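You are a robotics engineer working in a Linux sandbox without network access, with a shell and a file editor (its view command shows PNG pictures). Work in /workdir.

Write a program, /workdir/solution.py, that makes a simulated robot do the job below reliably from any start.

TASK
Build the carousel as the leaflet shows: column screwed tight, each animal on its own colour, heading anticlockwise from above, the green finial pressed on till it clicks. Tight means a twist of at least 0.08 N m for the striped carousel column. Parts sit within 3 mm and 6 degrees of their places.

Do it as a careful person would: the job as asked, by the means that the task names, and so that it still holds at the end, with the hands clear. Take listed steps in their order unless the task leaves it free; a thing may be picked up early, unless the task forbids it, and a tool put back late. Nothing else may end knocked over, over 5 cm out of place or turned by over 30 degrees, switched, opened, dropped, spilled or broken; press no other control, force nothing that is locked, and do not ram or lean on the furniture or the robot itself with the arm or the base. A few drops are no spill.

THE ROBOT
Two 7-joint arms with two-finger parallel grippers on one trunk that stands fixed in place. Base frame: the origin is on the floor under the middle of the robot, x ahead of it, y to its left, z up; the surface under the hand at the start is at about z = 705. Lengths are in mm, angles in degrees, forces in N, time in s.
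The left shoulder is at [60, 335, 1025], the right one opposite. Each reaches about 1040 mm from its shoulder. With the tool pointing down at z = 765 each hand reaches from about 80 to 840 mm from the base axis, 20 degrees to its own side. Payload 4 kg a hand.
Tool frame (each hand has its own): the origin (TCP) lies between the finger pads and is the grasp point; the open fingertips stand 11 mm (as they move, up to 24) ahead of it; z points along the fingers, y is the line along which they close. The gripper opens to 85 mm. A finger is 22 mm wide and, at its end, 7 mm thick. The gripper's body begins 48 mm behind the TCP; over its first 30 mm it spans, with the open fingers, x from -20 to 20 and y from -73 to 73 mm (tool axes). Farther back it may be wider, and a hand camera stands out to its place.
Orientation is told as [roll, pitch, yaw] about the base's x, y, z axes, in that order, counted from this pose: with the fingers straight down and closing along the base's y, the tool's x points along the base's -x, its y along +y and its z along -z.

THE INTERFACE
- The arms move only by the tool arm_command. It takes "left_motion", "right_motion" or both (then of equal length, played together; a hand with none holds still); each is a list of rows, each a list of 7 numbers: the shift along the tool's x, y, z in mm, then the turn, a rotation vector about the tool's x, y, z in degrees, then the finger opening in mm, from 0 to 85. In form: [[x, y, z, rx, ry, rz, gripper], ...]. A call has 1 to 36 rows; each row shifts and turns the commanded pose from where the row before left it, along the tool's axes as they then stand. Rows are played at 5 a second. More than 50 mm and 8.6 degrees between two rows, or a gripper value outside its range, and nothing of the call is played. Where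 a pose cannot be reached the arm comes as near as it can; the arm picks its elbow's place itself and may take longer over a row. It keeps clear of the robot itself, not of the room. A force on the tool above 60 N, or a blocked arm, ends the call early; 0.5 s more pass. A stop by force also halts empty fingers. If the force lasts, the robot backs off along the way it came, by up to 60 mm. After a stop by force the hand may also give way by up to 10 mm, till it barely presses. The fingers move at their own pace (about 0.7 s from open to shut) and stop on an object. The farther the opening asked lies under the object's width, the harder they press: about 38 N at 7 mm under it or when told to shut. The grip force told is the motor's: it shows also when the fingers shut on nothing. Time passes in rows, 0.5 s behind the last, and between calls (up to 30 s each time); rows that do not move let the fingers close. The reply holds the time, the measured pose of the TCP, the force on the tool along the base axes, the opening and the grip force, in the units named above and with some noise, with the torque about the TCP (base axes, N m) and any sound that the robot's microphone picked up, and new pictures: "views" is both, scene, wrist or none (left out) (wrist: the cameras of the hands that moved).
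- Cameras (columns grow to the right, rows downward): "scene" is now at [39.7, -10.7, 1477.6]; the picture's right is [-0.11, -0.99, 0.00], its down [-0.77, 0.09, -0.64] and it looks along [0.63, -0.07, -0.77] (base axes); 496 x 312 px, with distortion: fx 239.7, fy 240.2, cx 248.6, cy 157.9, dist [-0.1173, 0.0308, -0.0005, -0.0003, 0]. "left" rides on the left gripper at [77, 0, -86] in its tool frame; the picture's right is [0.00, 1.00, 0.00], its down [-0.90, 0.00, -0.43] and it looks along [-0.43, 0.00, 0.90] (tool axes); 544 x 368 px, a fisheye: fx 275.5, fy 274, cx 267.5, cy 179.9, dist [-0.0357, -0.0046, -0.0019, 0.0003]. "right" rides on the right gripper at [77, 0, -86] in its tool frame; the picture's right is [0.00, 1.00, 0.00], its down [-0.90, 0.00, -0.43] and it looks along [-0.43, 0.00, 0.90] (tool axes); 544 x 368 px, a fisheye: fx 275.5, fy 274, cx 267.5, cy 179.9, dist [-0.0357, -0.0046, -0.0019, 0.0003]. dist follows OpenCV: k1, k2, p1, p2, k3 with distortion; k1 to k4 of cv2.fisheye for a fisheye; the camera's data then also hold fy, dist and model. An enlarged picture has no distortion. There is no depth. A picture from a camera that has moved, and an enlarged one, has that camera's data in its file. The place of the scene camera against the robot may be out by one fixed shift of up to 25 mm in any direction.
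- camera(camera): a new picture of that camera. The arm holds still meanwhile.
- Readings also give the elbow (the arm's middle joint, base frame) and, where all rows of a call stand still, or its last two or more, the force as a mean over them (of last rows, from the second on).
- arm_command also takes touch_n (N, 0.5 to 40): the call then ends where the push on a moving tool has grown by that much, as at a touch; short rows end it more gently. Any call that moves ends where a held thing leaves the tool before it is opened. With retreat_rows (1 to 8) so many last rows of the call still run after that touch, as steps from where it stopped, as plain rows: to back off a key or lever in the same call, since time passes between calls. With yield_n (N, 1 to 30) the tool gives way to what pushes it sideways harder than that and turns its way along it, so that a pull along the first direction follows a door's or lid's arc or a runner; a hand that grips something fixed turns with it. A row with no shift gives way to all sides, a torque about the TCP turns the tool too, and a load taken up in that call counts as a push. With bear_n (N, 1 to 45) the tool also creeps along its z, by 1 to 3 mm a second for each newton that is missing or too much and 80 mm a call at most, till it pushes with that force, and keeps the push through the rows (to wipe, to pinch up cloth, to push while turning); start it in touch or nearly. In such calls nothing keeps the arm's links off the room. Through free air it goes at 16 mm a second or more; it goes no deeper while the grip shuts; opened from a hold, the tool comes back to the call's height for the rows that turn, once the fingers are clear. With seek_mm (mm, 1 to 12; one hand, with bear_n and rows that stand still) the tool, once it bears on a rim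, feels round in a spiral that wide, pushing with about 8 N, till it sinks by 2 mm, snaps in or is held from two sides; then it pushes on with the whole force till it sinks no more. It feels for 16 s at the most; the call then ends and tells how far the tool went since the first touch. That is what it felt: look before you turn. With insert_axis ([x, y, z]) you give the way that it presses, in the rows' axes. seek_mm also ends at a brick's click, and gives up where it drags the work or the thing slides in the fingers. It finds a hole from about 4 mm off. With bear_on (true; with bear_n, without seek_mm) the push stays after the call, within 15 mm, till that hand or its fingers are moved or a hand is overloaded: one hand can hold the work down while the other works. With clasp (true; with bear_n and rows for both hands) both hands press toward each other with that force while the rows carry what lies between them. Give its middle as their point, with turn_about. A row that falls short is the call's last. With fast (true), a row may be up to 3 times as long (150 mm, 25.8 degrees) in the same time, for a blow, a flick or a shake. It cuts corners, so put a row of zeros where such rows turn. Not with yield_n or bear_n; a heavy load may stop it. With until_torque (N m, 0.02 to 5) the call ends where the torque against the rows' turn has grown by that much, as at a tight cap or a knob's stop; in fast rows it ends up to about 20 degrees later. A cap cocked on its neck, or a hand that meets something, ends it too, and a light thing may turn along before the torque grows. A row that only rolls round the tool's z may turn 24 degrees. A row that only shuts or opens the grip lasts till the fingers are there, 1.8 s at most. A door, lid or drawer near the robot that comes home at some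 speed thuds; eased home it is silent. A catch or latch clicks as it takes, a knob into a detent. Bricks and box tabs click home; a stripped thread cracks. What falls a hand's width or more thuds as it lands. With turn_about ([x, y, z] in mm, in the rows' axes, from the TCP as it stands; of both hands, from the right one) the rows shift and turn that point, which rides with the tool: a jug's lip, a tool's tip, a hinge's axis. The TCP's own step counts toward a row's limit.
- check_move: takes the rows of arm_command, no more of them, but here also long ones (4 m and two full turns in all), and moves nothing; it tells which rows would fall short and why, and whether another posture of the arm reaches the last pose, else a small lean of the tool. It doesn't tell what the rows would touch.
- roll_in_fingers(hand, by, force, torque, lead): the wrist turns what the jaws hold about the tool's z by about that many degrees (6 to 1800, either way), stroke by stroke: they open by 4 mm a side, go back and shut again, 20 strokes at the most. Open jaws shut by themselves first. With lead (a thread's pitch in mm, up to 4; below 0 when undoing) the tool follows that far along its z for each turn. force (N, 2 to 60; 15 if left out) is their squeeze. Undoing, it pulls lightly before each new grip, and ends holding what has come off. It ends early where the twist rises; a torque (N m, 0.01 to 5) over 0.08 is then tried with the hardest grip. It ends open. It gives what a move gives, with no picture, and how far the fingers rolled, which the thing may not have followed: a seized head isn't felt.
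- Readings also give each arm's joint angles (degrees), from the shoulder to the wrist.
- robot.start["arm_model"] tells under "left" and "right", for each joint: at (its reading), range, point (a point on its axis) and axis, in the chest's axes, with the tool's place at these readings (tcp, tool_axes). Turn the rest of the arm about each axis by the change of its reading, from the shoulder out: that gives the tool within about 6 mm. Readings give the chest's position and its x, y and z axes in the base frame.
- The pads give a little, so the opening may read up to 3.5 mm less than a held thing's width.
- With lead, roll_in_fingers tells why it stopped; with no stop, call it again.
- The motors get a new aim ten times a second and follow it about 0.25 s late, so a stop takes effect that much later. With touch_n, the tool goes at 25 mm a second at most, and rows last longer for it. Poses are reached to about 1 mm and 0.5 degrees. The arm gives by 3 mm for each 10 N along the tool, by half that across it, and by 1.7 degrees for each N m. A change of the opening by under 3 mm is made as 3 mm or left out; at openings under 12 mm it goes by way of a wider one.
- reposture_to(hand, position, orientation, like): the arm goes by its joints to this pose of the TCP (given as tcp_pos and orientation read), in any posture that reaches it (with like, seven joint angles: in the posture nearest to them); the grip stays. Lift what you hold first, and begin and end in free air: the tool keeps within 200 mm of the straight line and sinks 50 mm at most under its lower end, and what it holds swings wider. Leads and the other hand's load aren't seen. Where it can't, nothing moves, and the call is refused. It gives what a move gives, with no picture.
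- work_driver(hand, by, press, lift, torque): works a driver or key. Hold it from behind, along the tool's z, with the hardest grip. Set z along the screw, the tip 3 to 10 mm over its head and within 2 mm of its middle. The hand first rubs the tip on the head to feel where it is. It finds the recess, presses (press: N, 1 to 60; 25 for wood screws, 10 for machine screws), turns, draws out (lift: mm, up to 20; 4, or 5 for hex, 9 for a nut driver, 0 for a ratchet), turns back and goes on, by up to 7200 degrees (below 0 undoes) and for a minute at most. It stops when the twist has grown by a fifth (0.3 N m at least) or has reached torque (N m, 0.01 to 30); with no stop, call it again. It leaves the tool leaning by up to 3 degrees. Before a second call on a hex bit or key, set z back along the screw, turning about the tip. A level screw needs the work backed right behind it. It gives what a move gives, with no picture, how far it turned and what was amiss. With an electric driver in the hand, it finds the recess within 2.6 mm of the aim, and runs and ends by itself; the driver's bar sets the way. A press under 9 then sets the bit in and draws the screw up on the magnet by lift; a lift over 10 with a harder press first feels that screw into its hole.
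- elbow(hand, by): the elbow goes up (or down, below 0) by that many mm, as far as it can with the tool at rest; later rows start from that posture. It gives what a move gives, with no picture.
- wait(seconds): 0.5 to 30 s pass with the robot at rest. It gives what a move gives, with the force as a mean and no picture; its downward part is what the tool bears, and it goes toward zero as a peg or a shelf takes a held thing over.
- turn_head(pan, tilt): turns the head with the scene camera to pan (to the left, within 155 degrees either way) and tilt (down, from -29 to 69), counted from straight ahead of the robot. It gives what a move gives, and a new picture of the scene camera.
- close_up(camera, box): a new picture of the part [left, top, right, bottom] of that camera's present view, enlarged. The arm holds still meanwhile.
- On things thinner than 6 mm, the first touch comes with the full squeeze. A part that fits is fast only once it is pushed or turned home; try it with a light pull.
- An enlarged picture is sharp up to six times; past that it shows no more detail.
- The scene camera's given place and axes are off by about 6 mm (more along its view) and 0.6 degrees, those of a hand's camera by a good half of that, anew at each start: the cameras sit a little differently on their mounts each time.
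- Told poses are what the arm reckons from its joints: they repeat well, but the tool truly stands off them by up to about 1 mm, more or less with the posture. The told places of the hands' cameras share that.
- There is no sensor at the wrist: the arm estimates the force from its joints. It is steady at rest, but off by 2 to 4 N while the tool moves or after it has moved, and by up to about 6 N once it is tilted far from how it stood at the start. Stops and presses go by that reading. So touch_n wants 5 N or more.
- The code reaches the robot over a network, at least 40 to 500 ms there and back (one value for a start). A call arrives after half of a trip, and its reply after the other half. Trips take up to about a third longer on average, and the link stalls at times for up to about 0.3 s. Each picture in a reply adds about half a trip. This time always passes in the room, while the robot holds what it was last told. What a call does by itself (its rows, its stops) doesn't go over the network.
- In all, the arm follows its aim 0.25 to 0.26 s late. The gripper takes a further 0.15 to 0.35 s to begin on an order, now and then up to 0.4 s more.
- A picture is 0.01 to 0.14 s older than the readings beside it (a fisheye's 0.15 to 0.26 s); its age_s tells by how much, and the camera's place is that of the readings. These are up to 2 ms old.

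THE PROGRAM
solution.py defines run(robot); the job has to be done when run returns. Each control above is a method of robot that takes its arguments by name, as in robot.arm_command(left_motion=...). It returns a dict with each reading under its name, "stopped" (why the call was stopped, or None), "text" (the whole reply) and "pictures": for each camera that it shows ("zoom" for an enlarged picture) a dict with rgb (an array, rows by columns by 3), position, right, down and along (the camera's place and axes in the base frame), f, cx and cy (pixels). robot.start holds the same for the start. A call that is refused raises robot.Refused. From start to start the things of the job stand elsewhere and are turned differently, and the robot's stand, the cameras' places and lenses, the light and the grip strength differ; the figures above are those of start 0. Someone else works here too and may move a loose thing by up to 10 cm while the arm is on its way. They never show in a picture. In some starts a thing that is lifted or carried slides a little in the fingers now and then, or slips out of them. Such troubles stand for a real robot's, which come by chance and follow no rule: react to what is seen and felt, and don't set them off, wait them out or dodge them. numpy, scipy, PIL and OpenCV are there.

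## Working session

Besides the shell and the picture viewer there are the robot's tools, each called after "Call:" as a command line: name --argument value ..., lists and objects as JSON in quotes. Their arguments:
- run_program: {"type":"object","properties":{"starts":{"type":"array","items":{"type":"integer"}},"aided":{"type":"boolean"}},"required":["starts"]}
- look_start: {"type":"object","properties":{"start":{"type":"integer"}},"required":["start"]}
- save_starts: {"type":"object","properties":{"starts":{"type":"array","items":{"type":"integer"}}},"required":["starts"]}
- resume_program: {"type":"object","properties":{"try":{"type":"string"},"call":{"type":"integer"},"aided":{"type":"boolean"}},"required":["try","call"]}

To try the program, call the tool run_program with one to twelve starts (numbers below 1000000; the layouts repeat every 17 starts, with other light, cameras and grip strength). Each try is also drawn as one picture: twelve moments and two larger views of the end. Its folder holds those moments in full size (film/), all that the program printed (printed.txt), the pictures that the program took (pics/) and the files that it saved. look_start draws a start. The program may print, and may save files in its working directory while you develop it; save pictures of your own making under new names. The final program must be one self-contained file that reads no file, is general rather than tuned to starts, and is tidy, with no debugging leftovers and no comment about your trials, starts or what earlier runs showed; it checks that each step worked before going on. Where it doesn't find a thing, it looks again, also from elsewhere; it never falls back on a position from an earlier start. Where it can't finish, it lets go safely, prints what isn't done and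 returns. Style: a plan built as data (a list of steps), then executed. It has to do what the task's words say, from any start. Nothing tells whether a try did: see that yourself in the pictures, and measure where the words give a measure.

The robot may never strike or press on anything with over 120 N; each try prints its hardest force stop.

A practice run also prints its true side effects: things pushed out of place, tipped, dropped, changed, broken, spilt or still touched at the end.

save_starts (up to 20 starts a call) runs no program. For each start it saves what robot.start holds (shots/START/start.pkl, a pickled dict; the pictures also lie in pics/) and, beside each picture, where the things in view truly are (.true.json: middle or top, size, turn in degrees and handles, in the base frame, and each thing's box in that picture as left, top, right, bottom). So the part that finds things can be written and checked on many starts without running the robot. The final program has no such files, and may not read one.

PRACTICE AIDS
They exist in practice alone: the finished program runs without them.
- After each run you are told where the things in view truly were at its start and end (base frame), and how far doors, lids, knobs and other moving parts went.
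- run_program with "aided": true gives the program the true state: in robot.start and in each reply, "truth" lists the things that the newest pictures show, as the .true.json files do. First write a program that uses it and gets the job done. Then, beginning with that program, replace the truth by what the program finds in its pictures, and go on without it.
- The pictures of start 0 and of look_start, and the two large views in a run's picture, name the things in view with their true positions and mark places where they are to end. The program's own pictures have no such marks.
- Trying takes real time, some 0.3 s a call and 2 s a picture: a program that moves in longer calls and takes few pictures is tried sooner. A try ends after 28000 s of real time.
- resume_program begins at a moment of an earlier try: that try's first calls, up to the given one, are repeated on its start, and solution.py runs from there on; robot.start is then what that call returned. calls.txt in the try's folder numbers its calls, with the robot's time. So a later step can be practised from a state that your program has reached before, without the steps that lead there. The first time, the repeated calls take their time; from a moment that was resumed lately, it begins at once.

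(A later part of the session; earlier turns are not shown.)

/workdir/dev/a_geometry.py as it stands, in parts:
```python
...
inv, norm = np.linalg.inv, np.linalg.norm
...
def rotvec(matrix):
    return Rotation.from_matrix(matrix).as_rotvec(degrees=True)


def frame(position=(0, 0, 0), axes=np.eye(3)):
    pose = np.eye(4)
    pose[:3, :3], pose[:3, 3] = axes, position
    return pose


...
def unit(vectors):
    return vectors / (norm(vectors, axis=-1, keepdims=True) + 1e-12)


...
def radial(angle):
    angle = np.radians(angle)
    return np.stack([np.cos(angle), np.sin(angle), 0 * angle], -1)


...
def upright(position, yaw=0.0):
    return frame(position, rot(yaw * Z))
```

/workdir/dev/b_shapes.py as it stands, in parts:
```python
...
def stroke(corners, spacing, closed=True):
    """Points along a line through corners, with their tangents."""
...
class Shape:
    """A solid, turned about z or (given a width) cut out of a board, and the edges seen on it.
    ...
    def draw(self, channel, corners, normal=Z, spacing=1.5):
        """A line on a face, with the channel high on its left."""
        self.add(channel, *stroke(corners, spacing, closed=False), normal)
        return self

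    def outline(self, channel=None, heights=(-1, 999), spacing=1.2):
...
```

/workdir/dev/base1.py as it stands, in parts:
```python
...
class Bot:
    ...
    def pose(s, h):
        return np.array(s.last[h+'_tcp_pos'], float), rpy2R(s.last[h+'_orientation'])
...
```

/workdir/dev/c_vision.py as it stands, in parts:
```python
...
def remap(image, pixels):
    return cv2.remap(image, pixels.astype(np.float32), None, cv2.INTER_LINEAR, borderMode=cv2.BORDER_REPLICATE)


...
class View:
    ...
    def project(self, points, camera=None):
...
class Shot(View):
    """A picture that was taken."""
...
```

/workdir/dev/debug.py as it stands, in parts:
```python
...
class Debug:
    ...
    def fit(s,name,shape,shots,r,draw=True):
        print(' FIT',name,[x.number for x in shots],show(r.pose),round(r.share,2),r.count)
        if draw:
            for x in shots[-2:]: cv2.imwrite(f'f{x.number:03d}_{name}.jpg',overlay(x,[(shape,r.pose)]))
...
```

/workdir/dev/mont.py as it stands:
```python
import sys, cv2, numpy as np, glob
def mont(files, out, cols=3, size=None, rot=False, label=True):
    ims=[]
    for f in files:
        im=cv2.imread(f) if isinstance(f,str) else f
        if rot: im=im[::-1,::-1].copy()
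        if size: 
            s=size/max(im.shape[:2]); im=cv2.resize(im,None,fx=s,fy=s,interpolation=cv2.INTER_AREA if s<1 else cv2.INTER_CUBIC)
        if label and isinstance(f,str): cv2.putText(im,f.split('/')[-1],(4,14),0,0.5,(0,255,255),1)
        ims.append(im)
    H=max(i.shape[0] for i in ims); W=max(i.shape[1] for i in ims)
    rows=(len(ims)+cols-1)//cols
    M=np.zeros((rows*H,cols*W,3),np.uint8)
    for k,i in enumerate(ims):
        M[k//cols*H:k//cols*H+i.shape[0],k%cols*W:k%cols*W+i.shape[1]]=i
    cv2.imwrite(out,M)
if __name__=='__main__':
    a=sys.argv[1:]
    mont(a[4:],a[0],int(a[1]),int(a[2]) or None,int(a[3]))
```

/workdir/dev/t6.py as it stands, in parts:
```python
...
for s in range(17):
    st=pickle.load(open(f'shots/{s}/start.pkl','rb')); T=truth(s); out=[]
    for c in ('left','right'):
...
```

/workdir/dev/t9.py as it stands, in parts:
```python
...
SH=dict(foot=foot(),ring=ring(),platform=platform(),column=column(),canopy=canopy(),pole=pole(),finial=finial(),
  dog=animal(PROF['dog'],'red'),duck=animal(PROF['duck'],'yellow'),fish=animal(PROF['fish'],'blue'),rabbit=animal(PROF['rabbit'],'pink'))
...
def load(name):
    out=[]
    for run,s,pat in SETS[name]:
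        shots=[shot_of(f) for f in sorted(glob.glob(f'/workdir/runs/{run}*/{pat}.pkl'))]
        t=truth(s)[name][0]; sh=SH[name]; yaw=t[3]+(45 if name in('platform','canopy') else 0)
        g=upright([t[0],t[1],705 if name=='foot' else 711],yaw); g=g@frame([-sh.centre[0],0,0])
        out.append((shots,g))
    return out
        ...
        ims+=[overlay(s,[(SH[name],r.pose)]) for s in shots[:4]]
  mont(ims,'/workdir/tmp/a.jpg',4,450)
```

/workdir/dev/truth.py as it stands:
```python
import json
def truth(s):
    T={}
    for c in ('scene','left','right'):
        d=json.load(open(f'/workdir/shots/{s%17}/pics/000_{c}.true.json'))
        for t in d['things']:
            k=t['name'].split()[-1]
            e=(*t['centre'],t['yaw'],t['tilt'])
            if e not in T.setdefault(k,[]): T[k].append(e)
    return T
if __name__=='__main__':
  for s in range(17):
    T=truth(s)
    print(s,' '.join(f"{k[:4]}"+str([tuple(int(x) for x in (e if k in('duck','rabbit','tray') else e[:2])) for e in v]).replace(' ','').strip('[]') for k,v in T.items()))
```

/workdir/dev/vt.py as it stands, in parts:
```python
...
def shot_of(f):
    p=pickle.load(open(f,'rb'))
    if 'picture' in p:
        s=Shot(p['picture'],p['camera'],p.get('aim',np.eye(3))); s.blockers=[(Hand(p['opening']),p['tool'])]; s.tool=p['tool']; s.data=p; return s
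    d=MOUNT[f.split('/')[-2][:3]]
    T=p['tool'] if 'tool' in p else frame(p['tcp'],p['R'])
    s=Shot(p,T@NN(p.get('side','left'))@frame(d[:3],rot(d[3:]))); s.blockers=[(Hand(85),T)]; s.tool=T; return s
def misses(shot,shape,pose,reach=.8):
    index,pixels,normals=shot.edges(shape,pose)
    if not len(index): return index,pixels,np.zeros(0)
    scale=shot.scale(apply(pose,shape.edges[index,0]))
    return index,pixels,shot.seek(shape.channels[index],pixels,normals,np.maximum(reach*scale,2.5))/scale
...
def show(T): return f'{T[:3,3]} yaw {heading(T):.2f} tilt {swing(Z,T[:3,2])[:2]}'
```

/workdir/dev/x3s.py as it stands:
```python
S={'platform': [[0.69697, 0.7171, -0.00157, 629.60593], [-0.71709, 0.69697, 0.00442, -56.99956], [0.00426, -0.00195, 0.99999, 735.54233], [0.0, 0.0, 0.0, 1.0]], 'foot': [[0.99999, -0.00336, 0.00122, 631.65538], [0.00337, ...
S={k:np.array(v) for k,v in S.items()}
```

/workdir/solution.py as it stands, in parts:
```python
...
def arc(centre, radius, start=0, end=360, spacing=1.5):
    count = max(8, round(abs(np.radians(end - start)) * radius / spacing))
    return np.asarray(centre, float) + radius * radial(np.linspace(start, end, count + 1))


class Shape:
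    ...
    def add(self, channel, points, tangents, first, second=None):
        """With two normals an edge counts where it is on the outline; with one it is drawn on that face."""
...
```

```bash
cd /workdir; cat > dev/t10.py <<'EOF'
from t9 import *
def cost(shape,sets):
    tot=0;n=0;out=[]
    for shots,g in sets:
        r=fit(shape,shots,g,[2,2,.02,.02,.02,2],1.5); out.append(r.pose[:3,3])
        for s in shots:
            m=misses(s,shape,r.pose,1.2)[2]; m=np.where(np.isfinite(m),m,.8); tot+=np.minimum(m**2,.64).sum(); n+=len(m)
    return np.sqrt(tot/n),out
def tune(make,p,sets,steps=(.5,.2)):
    p=np.array(p,float); best,o=cost(make(*p),sets); print('start',best,o)
    for st in steps:
        for rep in range(2):
            for k in range(len(p)):
                for sg in (1,-1):
                    moved=False
                    while True:
                        q=p.copy(); q[k]+=sg*st; c,oo=cost(make(*q),sets)
                        if c<best-2e-4: best,p,o,moved=c,q,oo,True
                        else: break
                    if moved: break
    print(p,best,o)
which=sys.argv[1]
if which=='foot':
    sets=load('foot')+[([shot_of(f'/workdir/runs/007_start9/s00{k}.pkl') for k in (6,7,8)],upright([632,-57,705]))]
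    tune(lambda r,lo,hi,rb: Shape([(0,0),(rb,0),(r,lo),(r,hi),(20,20),(7,20),(7,60),(6,61),(4,61),(4,72),(0,72)],'teal').outline(heights=(0,19),spacing=2),[66,2,14,62],sets)
if which=='finial':
    tune(lambda a,b,c,d,e,f,g,h,i: Shape([(0,0),(a,0),(a,b),(c,d),(e,f),(g,h),(1,i),(0,i)],'green').outline(spacing=.8),[9,9,11.3,16,11.5,19,8,25,27.2],load('finial'),(.3,))
if which=='canopy':
    fs=sorted(glob.glob('/workdir/runs/011_start9/s0*.pkl')); S=[shot_of(f) for f in fs]
    m=S[10].data['mount'].copy()
    for s in S: s.camera=s.tool@m
    A=[S[4],S[5],S[26],S[27]]
    for a in (A[:2],A[2:]): print(show(fit(SH['platform'],a,upright([629.6,-57,736],-45),[2,2,2,1,1,2],2).pose))
    m0=m.copy(); r=fit(SH['platform'],A[:2],upright([629.6,-57,737],-45),[.1,.1,.02,.02,.02,2],2,mount=m); print(show(r.pose),(inv(m0)@m)[:3,3],rotvec((inv(m0)@m)[:3,:3]))
    for s in S: s.camera=s.tool@m
    r=fit(SH['canopy'],S[:4],upright([665,-395,711],-35),[2,2,2,1,1,2],2); print(show(r.pose),r.share)
    m0=m.copy(); r=fit(SH['canopy'],S[:4],upright([665,-395,711],-35),[2,2,.02,.02,.02,2],2,mount=m); print(show(r.pose),r.share,(inv(m0)@m)[:3,3],rotvec((inv(m0)@m)[:3,:3]))
    def make(R,sc,t,r1,h1,r2,h2,hr,hh):
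        shape = Shape([(0, 0), (74, 0), (74, t), (r1, h1), (r2, h2), (r2, 38), (0, 38)], 'red')
        angles = np.arange(0, 360, 1.5)
        rim, along = stroke((R + sc * abs(np.sin(np.radians(8 * angles))))[:, None] * radial(angles), 3)
        for face, height in ((-Z, 0), (Z, t)):
            shape.add('red', rim + height * Z, along, face, np.cross(along, Z))
        for angle in range(0, 360, 45):
            white = [r2 * radial(angle + 33.75) + h2 * Z, *arc(h1 * Z, r1, angle + 33.75, angle + 11.25), r2 * radial(angle + 11.25) + h2 * Z]
            shape.draw('red', white, unit(18 * radial(angle + 22.5) + 29 * Z))
        for angle in range(0, 360, 90):
            shape.draw('light', arc(hr * radial(angle) + t * Z, hh, 360, 0, 0.8))
        return shape
    for s in S: s.camera=s.tool@m0
    tune(make,[72,2,8,42,8,13,26,53,5.2],[(S[:4],upright([665,-395,711],-35))],(.3,))
    tune(make,[72,2,8,42,8,13,26,53,5.2],load('canopy')[1:],(.3,))
EOF
(python3 dev/t10.py foot; python3 dev/t10.py finial) & python3 dev/t10.py canopy; wait
```

```text
start 0.3975090221226429 [array([521.96,  32.74, 705.02]), array([ 656.31, -121.72,  705.01]), array([ 730.85, -154.18,  705.01]), array([631.6 , -56.56, 705.01])]
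[66.   3.5 14.5 60.5] 0.3258460553293028 [array([521.73,  32.76, 705.  ]), array([ 654.87, -120.98,  705.  ]), array([ 730.85, -154.12,  705.01]), array([631.63, -56.57, 705.  ])]
start 0.3503418899990799 [array([501.06, 260.17, 710.98]), array([646.27,  90.05, 711.05])]
[ 8.7  9.3 11.6 16.  11.5 18.7  8.  25.  27.2] 0.32076231559319623 [array([500.95, 260.19, 710.98]), array([646.35,  90.06, 711.04])]
[629.48 -57.07 735.86] yaw -44.67 tilt [-0.01 -0.09]
[629.37 -57.13 735.79] yaw -45.78 tilt [-0.22  0.05]
[629.47 -57.17 737.  ] yaw -44.43 tilt [-0.  0.] [ 0.57 -0.04 -1.1 ] [-0.04 -0.09 -0.24]
[ 664.67 -394.83  711.47] yaw -34.45 tilt [ 0.08 -0.09] 0.9013990672884743
[ 664.77 -394.8   711.  ] yaw -34.22 tilt [ 0. -0.] 0.9211229946524064 [-1.06 -0.06  0.95] [ 0.03  0.23 -0.19]
start 0.34496715267053396 [array([ 664.64, -394.79,  711.02])]
[72.3  2.3  8.  42.   8.6 13.  26.  53.   4.9] 0.2514633808263916 [array([ 664.66, -394.82,  711.  ])]
start 0.3706931541104834 [array([ 771.24, -483.91,  711.06])]
[72.6  2.   8.  42.   8.6 13.6 25.7 53.   4.9] 0.2655360751645477 [array([ 771.18, -483.87,  711.02])]
```

```bash
cd /workdir; python3 - <<'EOF'
import pickle
st=pickle.load(open('shots/0/start.pkl','rb'))
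print(st['arm_model']['left'])
print({k:v for k,v in st['pictures']['left'].items() if k!='rgb'})
print(st['text'][-600:])
EOF
grep -n "heard\|stopped\|out of reach" runs/012_start9/printed.txt | cut -c1-330 | head -12; sed -n 1,40p runs/011_start9/printed.txt | cut -c1-260
```

```text
{'at': [-3.14, 20.84, -42.0, 86.47, 14.06, 78.11, 140.13], 'range': [[-175.0, 175.0], [-126.0, 126.0], [-175.0, 175.0], [2.0, 145.0], [-175.0, 175.0], [-117.0, 117.0], [-175.0, 175.0]], 'point': [[60.0, 330.0, -128.4], [59.7, 335.4, 0.0], [134.1, 345.8, 196.6], [205.1, 345.0, 394.7], [357.9, 209.2, 353.3], [437.3, 142.6, 331.4], [437.1, 142.5, 164.0]], 'axis': [[0.0, 0.0, -1.0], [-0.0548, 0.9985, 0.0], [0.3553, 0.0195, 0.9346], [0.5837, 0.7763, -0.2381], [0.7507, -0.6277, -0.2063], [0.6414, 0.7672, -0.0003], [-0.0004, 0.0, -1.0]], 'slides': [False, False, False, False, False, False, False], 'tcp': [437.0, 142.4, 21.9], 'tool_axes': [[-1.0, 0.0004, 0.0004], [0.0004, 1.0, 0.0], [-0.0004, 0.0, -1.0]]}
{'position': array([ 360. ,  142.9, 1133.9]), 'right': array([-2.e-04,  1.e+00,  9.e-04]), 'down': array([ 9.039e-01, -3.000e-04,  4.278e-01]), 'along': array([ 4.278e-01,  9.000e-04, -9.039e-01]), 'f': 275.5, 'cx': 267.5, 'cy': 179.9, 'fy': 274.0, 'dist': array([-0.0357, -0.0046, -0.0019,  0.0003]), 'model': 'fisheye', 'age_s': 0.203}
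 0.0, 0.0]
left_ft_torque: [0.0, 0.0, 0.0]
left_opening: 85.3
left_grip_force: 0.0
left_joint angles: [-3.1, 20.8, -42.0, 86.5, 14.1, 78.1, 140.1]
left_elbow: [205.1, 345.2, 1420.1]
right_tcp_pos: [489.4, -235.5, 996.0]
right_orientation: [-0.1, 0.0, 0.0]
right_contact_force: [0.0, 0.0, 0.0]
right_ft_torque: [0.0, 0.0, 0.0]
right_opening: 85.3
right_grip_force: 0.0
right_joint angles: [-20.5, 28.6, -50.5, 89.5, 22.8, 72.8, 146.5]
right_elbow: [242.1, -406.1, 1396.1]
chest position: [-0.1, -0.1, 1024.8]
chest axes: [[1.0, 0.0, 0.0], [0.0, 1.0, 0.0], [0.0, 0.0, 1.0]]
head pan, tilt: [-6.4, 50.4]
15:   t415 r 10 [589.  -95.5 865.5] err [ 0.12  0.27 89.5 ] [ 0.14 -0.28 -0.14] F [-2.4 -1.1  2.6] M [ 0.22 -0.15 -0.05] o 49.7 q [  1  37 -25 101  13  21  14] {'touch_n': 7} ["stopped in row 2 (right hand): the force on the tool changed by as much as was asked; the commanded pose now lies on the row's line, as far along as the 
17:   t416 r 0  F [-2.7 -0.2  0.3] M [ 0.13 -0.26 -0.04] o 66.4 q [  1  37 -26 101  13  21  14]  ['heard: thud']
35:   t446 l 10 [590.9 -16.7 865.1] err [ 0.08 -0.58 90.69] [-0.35 -0.21 -0.04] F [ 0.6 -0.5  0.8] M [ 0.03 -0.05 -0.28] o 56.0 q [  6  47 -40  90  44  32 161] {'touch_n': 7} ["stopped in row 3 (left hand): the force on the tool changed by as much as was asked; the commanded pose now lies on the row's line, as far along as the t
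37:   t447 l 0  F [ 0.4 -0.8 -1.2] M [ 0.08 -0.16 -0.27] o 66.4 q [  6  47 -40  90  44  32 161]  ['heard: thud']
103:   t560 r 3 [670.1 -41.5 964.1] err [-11.85  -4.47  -4.11] [ 2.06 -5.64  0.1 ] F [-0.3 -1.9 -0.2] M [ 0.23  0.1  -0.11] o 68.0 q [ 25  64  -4  14   3 104  -6]  ['right hand out of reach, approached as far as the arm can: row 3 (row 3: the arm is stretched; short by 13.0 mm and 6.0 degrees)']
121:   t585 r 6 [629.9 -57.1 891.3] err [ 0.42  0.32 13.5 ] [ 0.14  0.27 -0.19] F [-1.5 -0.6  0.6] M [-0.04 -0.1  -0.08] o 26.0 q [ 30  52  13  54 -11  75 -47] {'touch_n': 7} ["stopped in row 6 (right hand): the force on the tool changed by as much as was asked; the commanded pose now lies on the row's line, as far along as the 
144:   t614 l 2 [629.  -57.4 908.5] err [ 0.55 -0.1  16.09] [-0.17  0.1   0.1 ] F [-0.4 -0.6  0.1] M [ 0.1  -0.13 -0.13] o 22.4 q [35 63  5 27 -5 90 -3] {'touch_n': 7} ["stopped in row 2 (left hand): the force on the tool changed by as much as was asked; the commanded pose now lies on the row's line, as far along as the tool got
150:   t619 l 4 [628.9 -57.1 924.7] err [-0.28  0.39  6.7 ] [-0.  0. -0.] F [-0.9 -1.  -0.1] M [ 0.23 -0.14 -0.11] o 0.0 q [35 63  5 24 -5 93 -3] {'touch_n': 5} ["stopped in row 4 (left hand): the force on the tool changed by as much as was asked; the commanded pose now lies on the row's line, as far along as the tool got"]
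153:   t624 l 0  F [-3.5  2.4 20. ] M [ 0.29  0.12 -0.21] o 0.0 q [35 62  5 28 -5 90 -3] {'bear_n': 20} ['heard: snap']
   t136 l 1 [633.2 -56.3 838.9] err [0. 0. 0.] [0. 0. 0.] F [-0.8  2.2 11.3] M [ 0.09  0.15 -0.07] o 25.6 q [ 26  68 -31  34  29  82 146] {'bear_n': 12} 
   t137 l 1 [633.2 -56.3 838.9] err [ 0.  0. -4.] [-0.02 -0.1  -0.3 ] F [0.3 0.5 7.4] M [ 0.21  0.   -0.15] o 25.6 q [ 26  68 -31  34  29  82 146]  
   t139 l 0  F [ 0.  -0.5  0.4] M [ 0.09  0.06 -0.12] o 38.4 q [ 26  68 -31  35  29  82 146]  
   t140 l 1 [629.4 -56.2 834.3] err [-2.  -0.3 -5.6] [ 0.09  0.49 -0.  ] F [-0.4 -0.6 -0.8] M [ 0.18 -0.02 -0.03] o 38.4 q [ 26  68 -31  36  29  82 146]  
   t146 l 1 [629.3 -56.1 833.8] err [0. 0. 0.] [0. 0. 0.] F [ 0.1 -0.6 -1. ] M [ 0.17 -0.02 -0.19] o 38.4 q [  50   72   68   38  -62   90 -145]  
   t147 l 0  F [ 1.5  0.6 -0.1] M [ 0.13  0.02 -0.18] o 26.0 q [  50   72   67   39  -62   90 -145]  
   t157 l 1 [629.7 -57.4 831.6] err [0. 0. 0.] [0. 0. 0.] F [-3.2  2.3 13.7] M [ 0.17  0.05 -0.04] o 26.0 q [ 38  65  12  37 -11  78 160] {'bear_n': 14, 'until_torque': 0.3} 
   t158 l 1 [629.6 -57.4 831.6] err [-0.1  0.  -4. ] [-0.02 -0.1  -0.1 ] F [-2.   1.3  9.1] M [ 0.26 -0.06 -0.03] o 26.0 q [ 38  64  12  38 -11  78 160]  
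   t160 l 0  F [ 0.2 -0.4 -0.6] M [ 0.13  0.   -0.11] o 38.4 q [ 38  64  12  38 -11  78 160]  
   t160 l 1 [631.5 -55.  832.5] err [ 0.1  0.9 -7.4] [-0.01  0.51 -0.  ] F [-0.4 -0.8 -1. ] M [ 0.21 -0.11 -0.13] o 38.4 q [ 37  65  12  36 -11  79 160]  
   t166 l 1 [631.  -54.8 832.1] err [0. 0. 0.] [0. 0. 0.] F [ 0.7 -0.9 -0.3] M [ 0.14  0.1  -0.18] o 38.4 q [  49   72   66   38  -60   90 -146]  
   t168 l 0  F [ 0.4 -2.7  0.1] M [ 0.22  0.31 -0.16] o 26.0 q [  49   72   66   38  -60   90 -145]  
   t178 l 1 [630.8 -57.1 830.7] err [0. 0. 0.] [0. 0. 0.] F [-6.2 -0.5 14.1] M [ 0.02  0.05 -0.18] o 26.0 q [ 37  65  10  37 -10  78 160] {'bear_n': 14, 'until_torque': 0.3} 
   t178 l 1 [630.7 -57.3 830.5] err [-0.1 -0.2 -4.2] [-0.02 -0.1  -0.1 ] F [-3.5 -1.2  8.9] M [-0.06  0.01 -0.2 ] o 26.0 q [ 37  65  10  38 -10  78 160]  
   t180 l 0  F [ 0.6 -0.7 -1.4] M [ 0.15  0.17 -0.19] o 38.4 q [ 37  64  10  38  -9  78 160]  
   t181 l 1 [631.8 -53.3 830.8] err [ 0.4  2.6 -9.1] [ 0.6  0.5 -0. ] F [ 0.9 -0.6 -0.9] M [ 0.26  0.09 -0.16] o 38.4 q [ 36  65  10  36  -9  80 160]  
   t187 l 1 [631.9 -53.5 831.6] err [0. 0. 0.] [0. 0. 0.] F [ 0.7  0.  -0.4] M [ 0.17  0.04 -0.03] o 38.4 q [  49   72   64   38  -58   89 -145]  
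   t188 l 0  F [-1.7 -2.4 -0.4] M [ 0.19 -0.08 -0.1 ] o 25.6 q [  49   72   64   38  -58   89 -145]  
   t197 l 1 [633.2 -56.6 828.8] err [0. 0. 0.] [0. 0. 0.] F [-0.3 -2.3 -0.8] M [ 0.29 -0.1  -0.11] o 25.6 q [ 37  65  12  37 -11  79 142] {'bear_n': 14, 'until_torque': 0.3} ['stopped in row 14 (left hand): the torque grew by the amount asked; the commanded po
      TRUTH [('foot', [633.0, -57.0, 741.0], 177.0, 0), ('column', [633.0, -57.0, 821.0], -113.0, 0)]
   t199 l 1 [633.  -57.5 833. ] err [-0.2 -0.9  0.2] [-0.02  0.1  -0.1 ] F [ 0.2 -1.4 -0.7] M [ 0.31  0.1  -0.15] o 25.6 q [ 37  65  11  36 -11  80 141]  
   t201 l 0  F [-0.3 -1.1  0.5] M [ 0.27 -0.11 -0.09] o 38.4 q [ 37  65  11  36 -11  79 142]  
   t202 l 1 [630.8 -55.5 839.5] err [-0.6  0.4 -0.4] [-0.  0. -0.] F [-0.4 -0.1 -0.5] M [ 0.12 -0.03 -0.13] o 38.0 q [ 37  64  11  37 -11  80 142]  
   t204 l 1 [630.8 -55.9 839.2] err [0. 0. 0.] [0. 0. 0.] F [-0.7 -0.5  0.3] M [ 0.09 -0.16 -0.06] o 38.0 q [ 45  67  42  38 -39  84  31]  
   t206 l 0  F [-0.9 -0.5  0.3] M [ 0.12 -0.15 -0.02] o 25.6 q [ 45  67  42  38 -39  84  31]  
   t207 l 1 [630.8 -55.9 839.1] err [0. 0. 0.] [0. 0. 0.] F [-2.7  1.2  6.7] M [0.08 0.03 0.03] o 25.6 q [ 45  67  42  38 -39  83  32] {'bear_n': 22} 
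   t208 l 0  F [-6.4  3.9 20. ] M [ 0.12  0.14 -0.23] o 25.6 q [ 45  67  42  39 -39  83  33] {'bear_n': 22} 
   t211 l 1 [632.6 -58.2 829.9] err [0. 0. 0.] [0. 0. 0.] F [-1.6  0.4 19. ] M [0.18 0.3  0.06] o 25.6 q [ 44  66  36  39 -34  80  61] {'bear_n': 22} 
   t212 l 0  F [-2.7  1.2 21.8] M [0.2  0.34 0.02] o 25.6 q [ 44  66  36  39 -34  80  61] {'bear_n': 22} 
   t214 l 0  F [ 0.5 -0.5  0.5] M [ 0.16  0.09 -0.19] o 38.0 q [ 44  66  36  39 -34  80  61]  
      TRUTH [('foot', [633.0, -58.0, 741.0], 176.0, 0), ('column', [633.0, -58.0, 820.0], -115.0, 0)]
   t215 l 1 [631.6 -57.2 826.8] err [ -1.    1.  -15.2] [ 0.37  0.25 -0.6 ] F [ 1.6 -2.5  3.3] M [ 0.3   0.21 -0.18] o 38.0 q [ 44  67  36  39 -34  81  61]  
   t215 l 1 [631.1 -55.1 837.5] err [-0.3  0.8 -2.4] [0.07 0.21 0.1 ] F [-0.4 -1.  -1.5] M [ 0.2 -0.1 -0.1] o 38.4 q [ 43  66  36  38 -33  82  61]  
   t217 l 0  F [ 1.2 -1.2 -0.6] M [ 0.21 -0.09 -0.05] o 25.6 q [ 43  66  36  38 -33  82  61]  
   t219 l 1 [630.6 -54.9 836.9] err [0. 0. 0.] [0. 0. 0.] F [-0.9  1.2 -0.5] M [ 0.07  0.13 -0.15] o 25.6 q [ 44  66  38  38 -35  82  41]  
      TRUTH [('foot', [633.0, -58.0, 741.0], -164.0, 0), ('column', [633.0, -58.0, 820.0], -95.0, 0)]
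   t223 l 1 [634.4 -57.5 826.2] err [0. 0. 0.] [0. 0. 0.] F [-2.   0.4 20.2] M [0.25 0.15 0.49] o 25.6 q [ 41  66  28  38 -27  79  88] {'bear_n': 22} 
   t225 l 0  F [ 0.6 -0.6 -0.1] M [ 0.23 -0.02 -0.12] o 38.0 q [ 41  66  28  38 -27  79  88]  
      TRUTH [('foot', [634.0, -59.0, 741.0], -168.0, 0), ('column', [634.0, -59.0, 820.0], -99.0, 0)]
   t227 l 3 [598.  -38.3 921.5] err [ -2.    1.7 -18.5] [ 0.54 -0.   -1.  ] F [-0.4  0.2 -0.8] M [ 0.07  0.08 -0.07] o 38.0 q [ 43  54  28  45 -23  84  89]  
```

```bash
cd /workdir; sed -n 117,165p runs/012_start9/printed.txt | cut -c1-215
```

```text
   t581 r 8 [628.6 -57.5 951.7] err [-0.88 -0.08 -1.1 ] [-0.05 -0.09  0.21] F [-1.8 -2.  -2.5] M [ 0.17 -0.22 -0.04] o 26.0 q [ 30  49  14  48 -10  83 -48]  
   t582 r 1 [629.4 -57.8 932.7] err [-0.08 -0.38 -0.1 ] [-0.36 -0.26 -0.19] F [-1.6 -0.7 -1.5] M [ 0.09 -0.24 -0.05] o 26.0 q [ 31  50  14  50 -10  80 -48]  
 FIT canopy_held [31] [629.59 -57.55 879.94] yaw -61.7 tilt [-0.27 -0.32] 0.84 392
  in hand change [-0.07 -0.69  0.96] [0.11 0.01 0.1 ]
   t585 r 6 [629.9 -57.1 891.3] err [ 0.42  0.32 13.5 ] [ 0.14  0.27 -0.19] F [-1.5 -0.6  0.6] M [-0.04 -0.1  -0.08] o 26.0 q [ 30  52  13  54 -11  75 -47] {'touch_n': 7} ["stopped in row 6 (right hand): the force o
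PUT canopy left to go [ 0.18  0.45 10.5 ]
   t586 r 0  F [-0.7 -0.6  0.5] M [ 0.03 -0.11 -0.09] o 40.0 q [ 30  52  13  54 -11  75 -47]  
   t587 r 2 [629.7 -57.6 941.7] err [-0.2 -0.5  0.4] [-0.05 -0.09  0.  ] F [-1.  -1.6 -1.4] M [ 0.2   0.   -0.02] o 40.0 q [ 30  50  13  49 -10  82 -48]  
      TRUTH [('platform', [630.0, -57.0, 751.0], 73.0, 0), ('pole', [605.0, -10.0, 790.0], 41.0, 0), ('pole', [583.0, -82.0, 790.0], 116.0, 0), ('pole', [657.0, -102.0, 790.0], 47.0, 3), ('pole', [677.0, -32.0, 790.
   t591 r 10 [ 421.6 -420.9  979.4] err [ 1.6 -0.9 -0.6] [ 0.26 -0.12  0.2 ] F [-0.8 -0.8 -0.6] M [ 0.1  -0.04 -0.04] o 40.0 q [ -8  13   8 105  -2  62  37]  
   t593 l 8 [560.3 116.1 949. ] err [ 0.3  0.1 -1. ] [ 0.4  0.1 -0. ] F [ 0.2 -0.8 -0.4] M [ 0.27  0.03 -0.22] o 68.0 q [ 30  36  13  74  -8  71 -17]  
   t595 l 3 [581.1 115.  821.8] err [-0.07 -0.08  0.94] [-0.6  -0.2  -0.05] F [-0.5 -1.9 -0.6] M [ 0.43 -0.04 -0.21] o 68.0 q [ 27  50  12  73 -12  63 -13]  
   t598 l 9 [566.   96.3 820.7] err [-0.37  0.51 -0.16] [ 0.26 -0.12  0.18] F [ 0.3 -0.7 -1.4] M [ 0.18  0.09 -0.12] o 68.0 q [25 49 -3 75  7 60 39]  
 FIT finial [32, 33] [562.25 125.07 716.59] yaw -0.1 tilt [-0.4  -0.21] 0.06 22
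   t601 l 8 [562.3 123.8 935.3] err [ 0.05 -1.27  0.68] [0.12 0.08 0.1 ] F [-1.  -0.8 -0.8] M [ 0.11 -0.09 -0.15] o 40.0 q [28 37 10 75 -6 68 -8]  
   t602 l 4 [562.7 125.5 784.1] err [ 0.45  0.43 -0.52] [-0.2   0.03 -0.1 ] F [ 0.  -2.2 -0.1] M [ 0.37 -0.06  0.  ] o 40.0 q [ 27  48   9  85 -10  48  -4]  
 FIT finial [34] [562.65 125.57 716.55] yaw -0.0 tilt [ 0.01 -0.05] 0.01 2
   t605 l 4 [561.4 125.  744.8] err [-0.85 -0.07  0.18] [-0.2   0.03 -0.1 ] F [-1.9 -0.3 -0.3] M [ 0.15 -0.21 -0.11] o 40.0 q [ 27  52   9  86 -10  43  -4] {'touch_n': 8} 
   t606 l 0  F [-1.9 -0.4  0.1] M [ 0.13 -0.21 -0.1 ] o 22.4 q [ 27  52   9  86 -10  43  -4]  
grip force 42.8
   t609 l 8 [561.8 124.5 934.3] err [ 0.3 -0.5 -0.7] [-0.  0. -0.] F [-0.4 -1.4 -0.2] M [ 0.32 -0.03 -0.18] o 22.4 q [28 37 10 76 -7 68 -7]  
 FIT finial_held [35] [562.11 123.81 901.94] yaw -0.1 tilt [0.38 3.29] 0.85 117
  in hand change [-0.3   0.81  3.95] [-0.21 -3.3   0.05]
   t611 l 5 [628.3 -57.8 929.6] err [-0.15 -0.5  -0.81] [ 0.26 -0.15 -0.  ] F [-0.1 -0.7 -1. ] M [ 0.2   0.   -0.18] o 22.4 q [35 63  6 23 -5 94 -3]  
   t612 l 1 [628.5 -57.3 910.4] err [ 0.05  0.   -0.01] [-0.17  0.1   0.1 ] F [ 0.1 -0.8 -0.8] M [ 0.22 -0.01 -0.14] o 22.4 q [35 62  5 27 -5 90 -3]  
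 FIT finial_held [36] [628.43 -58.11 878.01] yaw -19.9 tilt [1.1  2.88] 0.68 94
  in hand change [-0.38  0.82  3.99] [-0.29 -3.04  0.03]
   t614 l 2 [629.  -57.4 908.5] err [ 0.55 -0.1  16.09] [-0.17  0.1   0.1 ] F [-0.4 -0.6  0.1] M [ 0.1  -0.13 -0.13] o 22.4 q [35 63  5 27 -5 90 -3] {'touch_n': 7} ["stopped in row 2 (left hand): the force on the to
PUT finial left to go [ 0.5  -0.18 13.09]
   t615 l 0  F [-0.3 -0.6 -0.2] M [ 0.12 -0.14 -0.13] o 36.0 q [35 63  5 27 -5 90 -3]  
   t616 l 1 [628.4 -57.5 933.2] err [-0.6 -0.1 -0.3] [ 0.14  0.04 -0.  ] F [-0.5 -1.2 -1.3] M [ 0.32 -0.11 -0.16] o 36.0 q [35 63  5 22 -5 95 -3]  
      TRUTH [('canopy', [629.0, -57.0, 855.0], -106.0, 2), ('column', [629.0, -57.0, 820.0], -100.0, 0), ('finial', [628.0, -57.0, 888.0], 163.0, 2)]
   t617 l 0  F [-0.1 -0.6 -0.3] M [ 0.22 -0.08 -0.13] o 0.0 q [35 63  5 22 -5 95 -3]  
   t619 l 4 [628.9 -57.1 924.7] err [-0.28  0.39  6.7 ] [-0.  0. -0.] F [-0.9 -1.  -0.1] M [ 0.23 -0.14 -0.11] o 0.0 q [35 63  5 24 -5 93 -3] {'touch_n': 5} ["stopped in row 4 (left hand): the force on the tool chan
   t621 l 0  F [-1.9  0.5  8.8] M [ 0.31 -0.06 -0.11] o 0.0 q [35 62  5 26 -5 92 -3] {'bear_n': 10} 
      TRUTH [('canopy', [629.0, -57.0, 854.0], -104.0, 3), ('column', [630.0, -57.0, 820.0], -100.0, 0), ('finial', [629.0, -57.0, 886.0], 165.0, 3)]
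   t624 l 0  F [-3.5  2.4 20. ] M [ 0.29  0.12 -0.21] o 0.0 q [35 62  5 28 -5 90 -3] {'bear_n': 20} ['heard: snap']
      TRUTH [('canopy', [630.0, -58.0, 847.0], -101.0, 0), ('column', [630.0, -58.0, 820.0], -100.0, 0), ('finial', [630.0, -58.0, 880.0], 169.0, 0)]
   t626 l 0  F [-4.9  3.9 30.2] M [ 0.3   0.16 -0.19] o 0.0 q [35 61  5 29 -5 89 -3] {'bear_n': 30} 
      TRUTH [('canopy', [630.0, -58.0, 847.0], -100.0, 0), ('column', [630.0, -58.0, 820.0], -100.0, 0), ('finial', [630.0, -58.0, 880.0], 169.0, 1)]
   t628 l 0  F [-8.   6.4 40.6] M [ 0.36  0.28 -0.21] o 0.0 q [35 61  5 29 -5 88 -2] {'bear_n': 40} 
      TRUTH [('canopy', [630.0, -58.0, 847.0], -100.0, 0), ('column', [630.0, -58.0, 820.0], -100.0, 0), ('finial', [631.0, -58.0, 880.0], 169.0, 1)]
   t630 l 0  F [-8.7  5.8 45.4] M [ 0.39  0.33 -0.21] o 0.0 q [35 61  5 30 -5 88 -2] {'bear_n': 45} 
      TRUTH [('canopy', [630.0, -58.0, 847.0], -100.0, 0), ('column', [631.0, -58.0, 820.0], -100.0, 0), ('finial', [631.0, -59.0, 880.0], 169.0, 1)]
   t631 l 1 [629.6 -57.6 917.8] err [ -1.4   0.1 -39.3] [1.16 1.41 0.  ] F [ 1.1 -1.1  0.5] M [ 0.28  0.   -0.19] o 0.0 q [35 63  5 25 -5 92 -3]  
   t635 l 12 [422.  418.4 981.1] err [ 2.  -1.6  1.1] [ 0.19  0.12 -0.1 ] F [ 0.4 -1.3 -1.1] M [ 0.27  0.06 -0.19] o 0.0 q [ -6  13  10 105  -2  63  46]  
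```

```bash
cd /workdir; cat > dev/t8.py <<'EOF'
from vt import *
ims=[]
for s in (4,12,3,10):
    st=pickle.load(open(f'shots/{s}/start.pkl','rb'))
    for cam,z,ys in (('left',0,np.arange(1300,-100,-4.)),('left',705,np.arange(1000,-400,-4.)),('right',705,np.arange(200,-1200,-4.))):
        p=st['pictures'][cam]; sh=Shot(p,frame(p['position'],np.array([p['right'],p['down'],p['along']]).T))
        xs=np.arange(1200,0,-4.)
        P=np.stack([*np.meshgrid(xs,ys,indexing='ij'),np.full((len(xs),len(ys)),z)],-1)
        im=np.clip(remap(sh.rgb,sh.project(P))[...,::-1]*1.3,0,255).astype(np.uint8)
        for j,y in enumerate(ys):
            if y%200==0: cv2.line(im,(j,0),(j,8),(0,255,255)); cv2.putText(im,str(int(y)),(j-10,20),0,.33,(0,255,255))
        for i,x in enumerate(xs):
            if x%200==0: cv2.putText(im,str(int(x)),(0,i+4),0,.33,(0,255,255))
        ims.append(im)
mont(ims,'tmp/a.jpg',3)
EOF
python3 dev/t8.py
```

```text
(no output)
```

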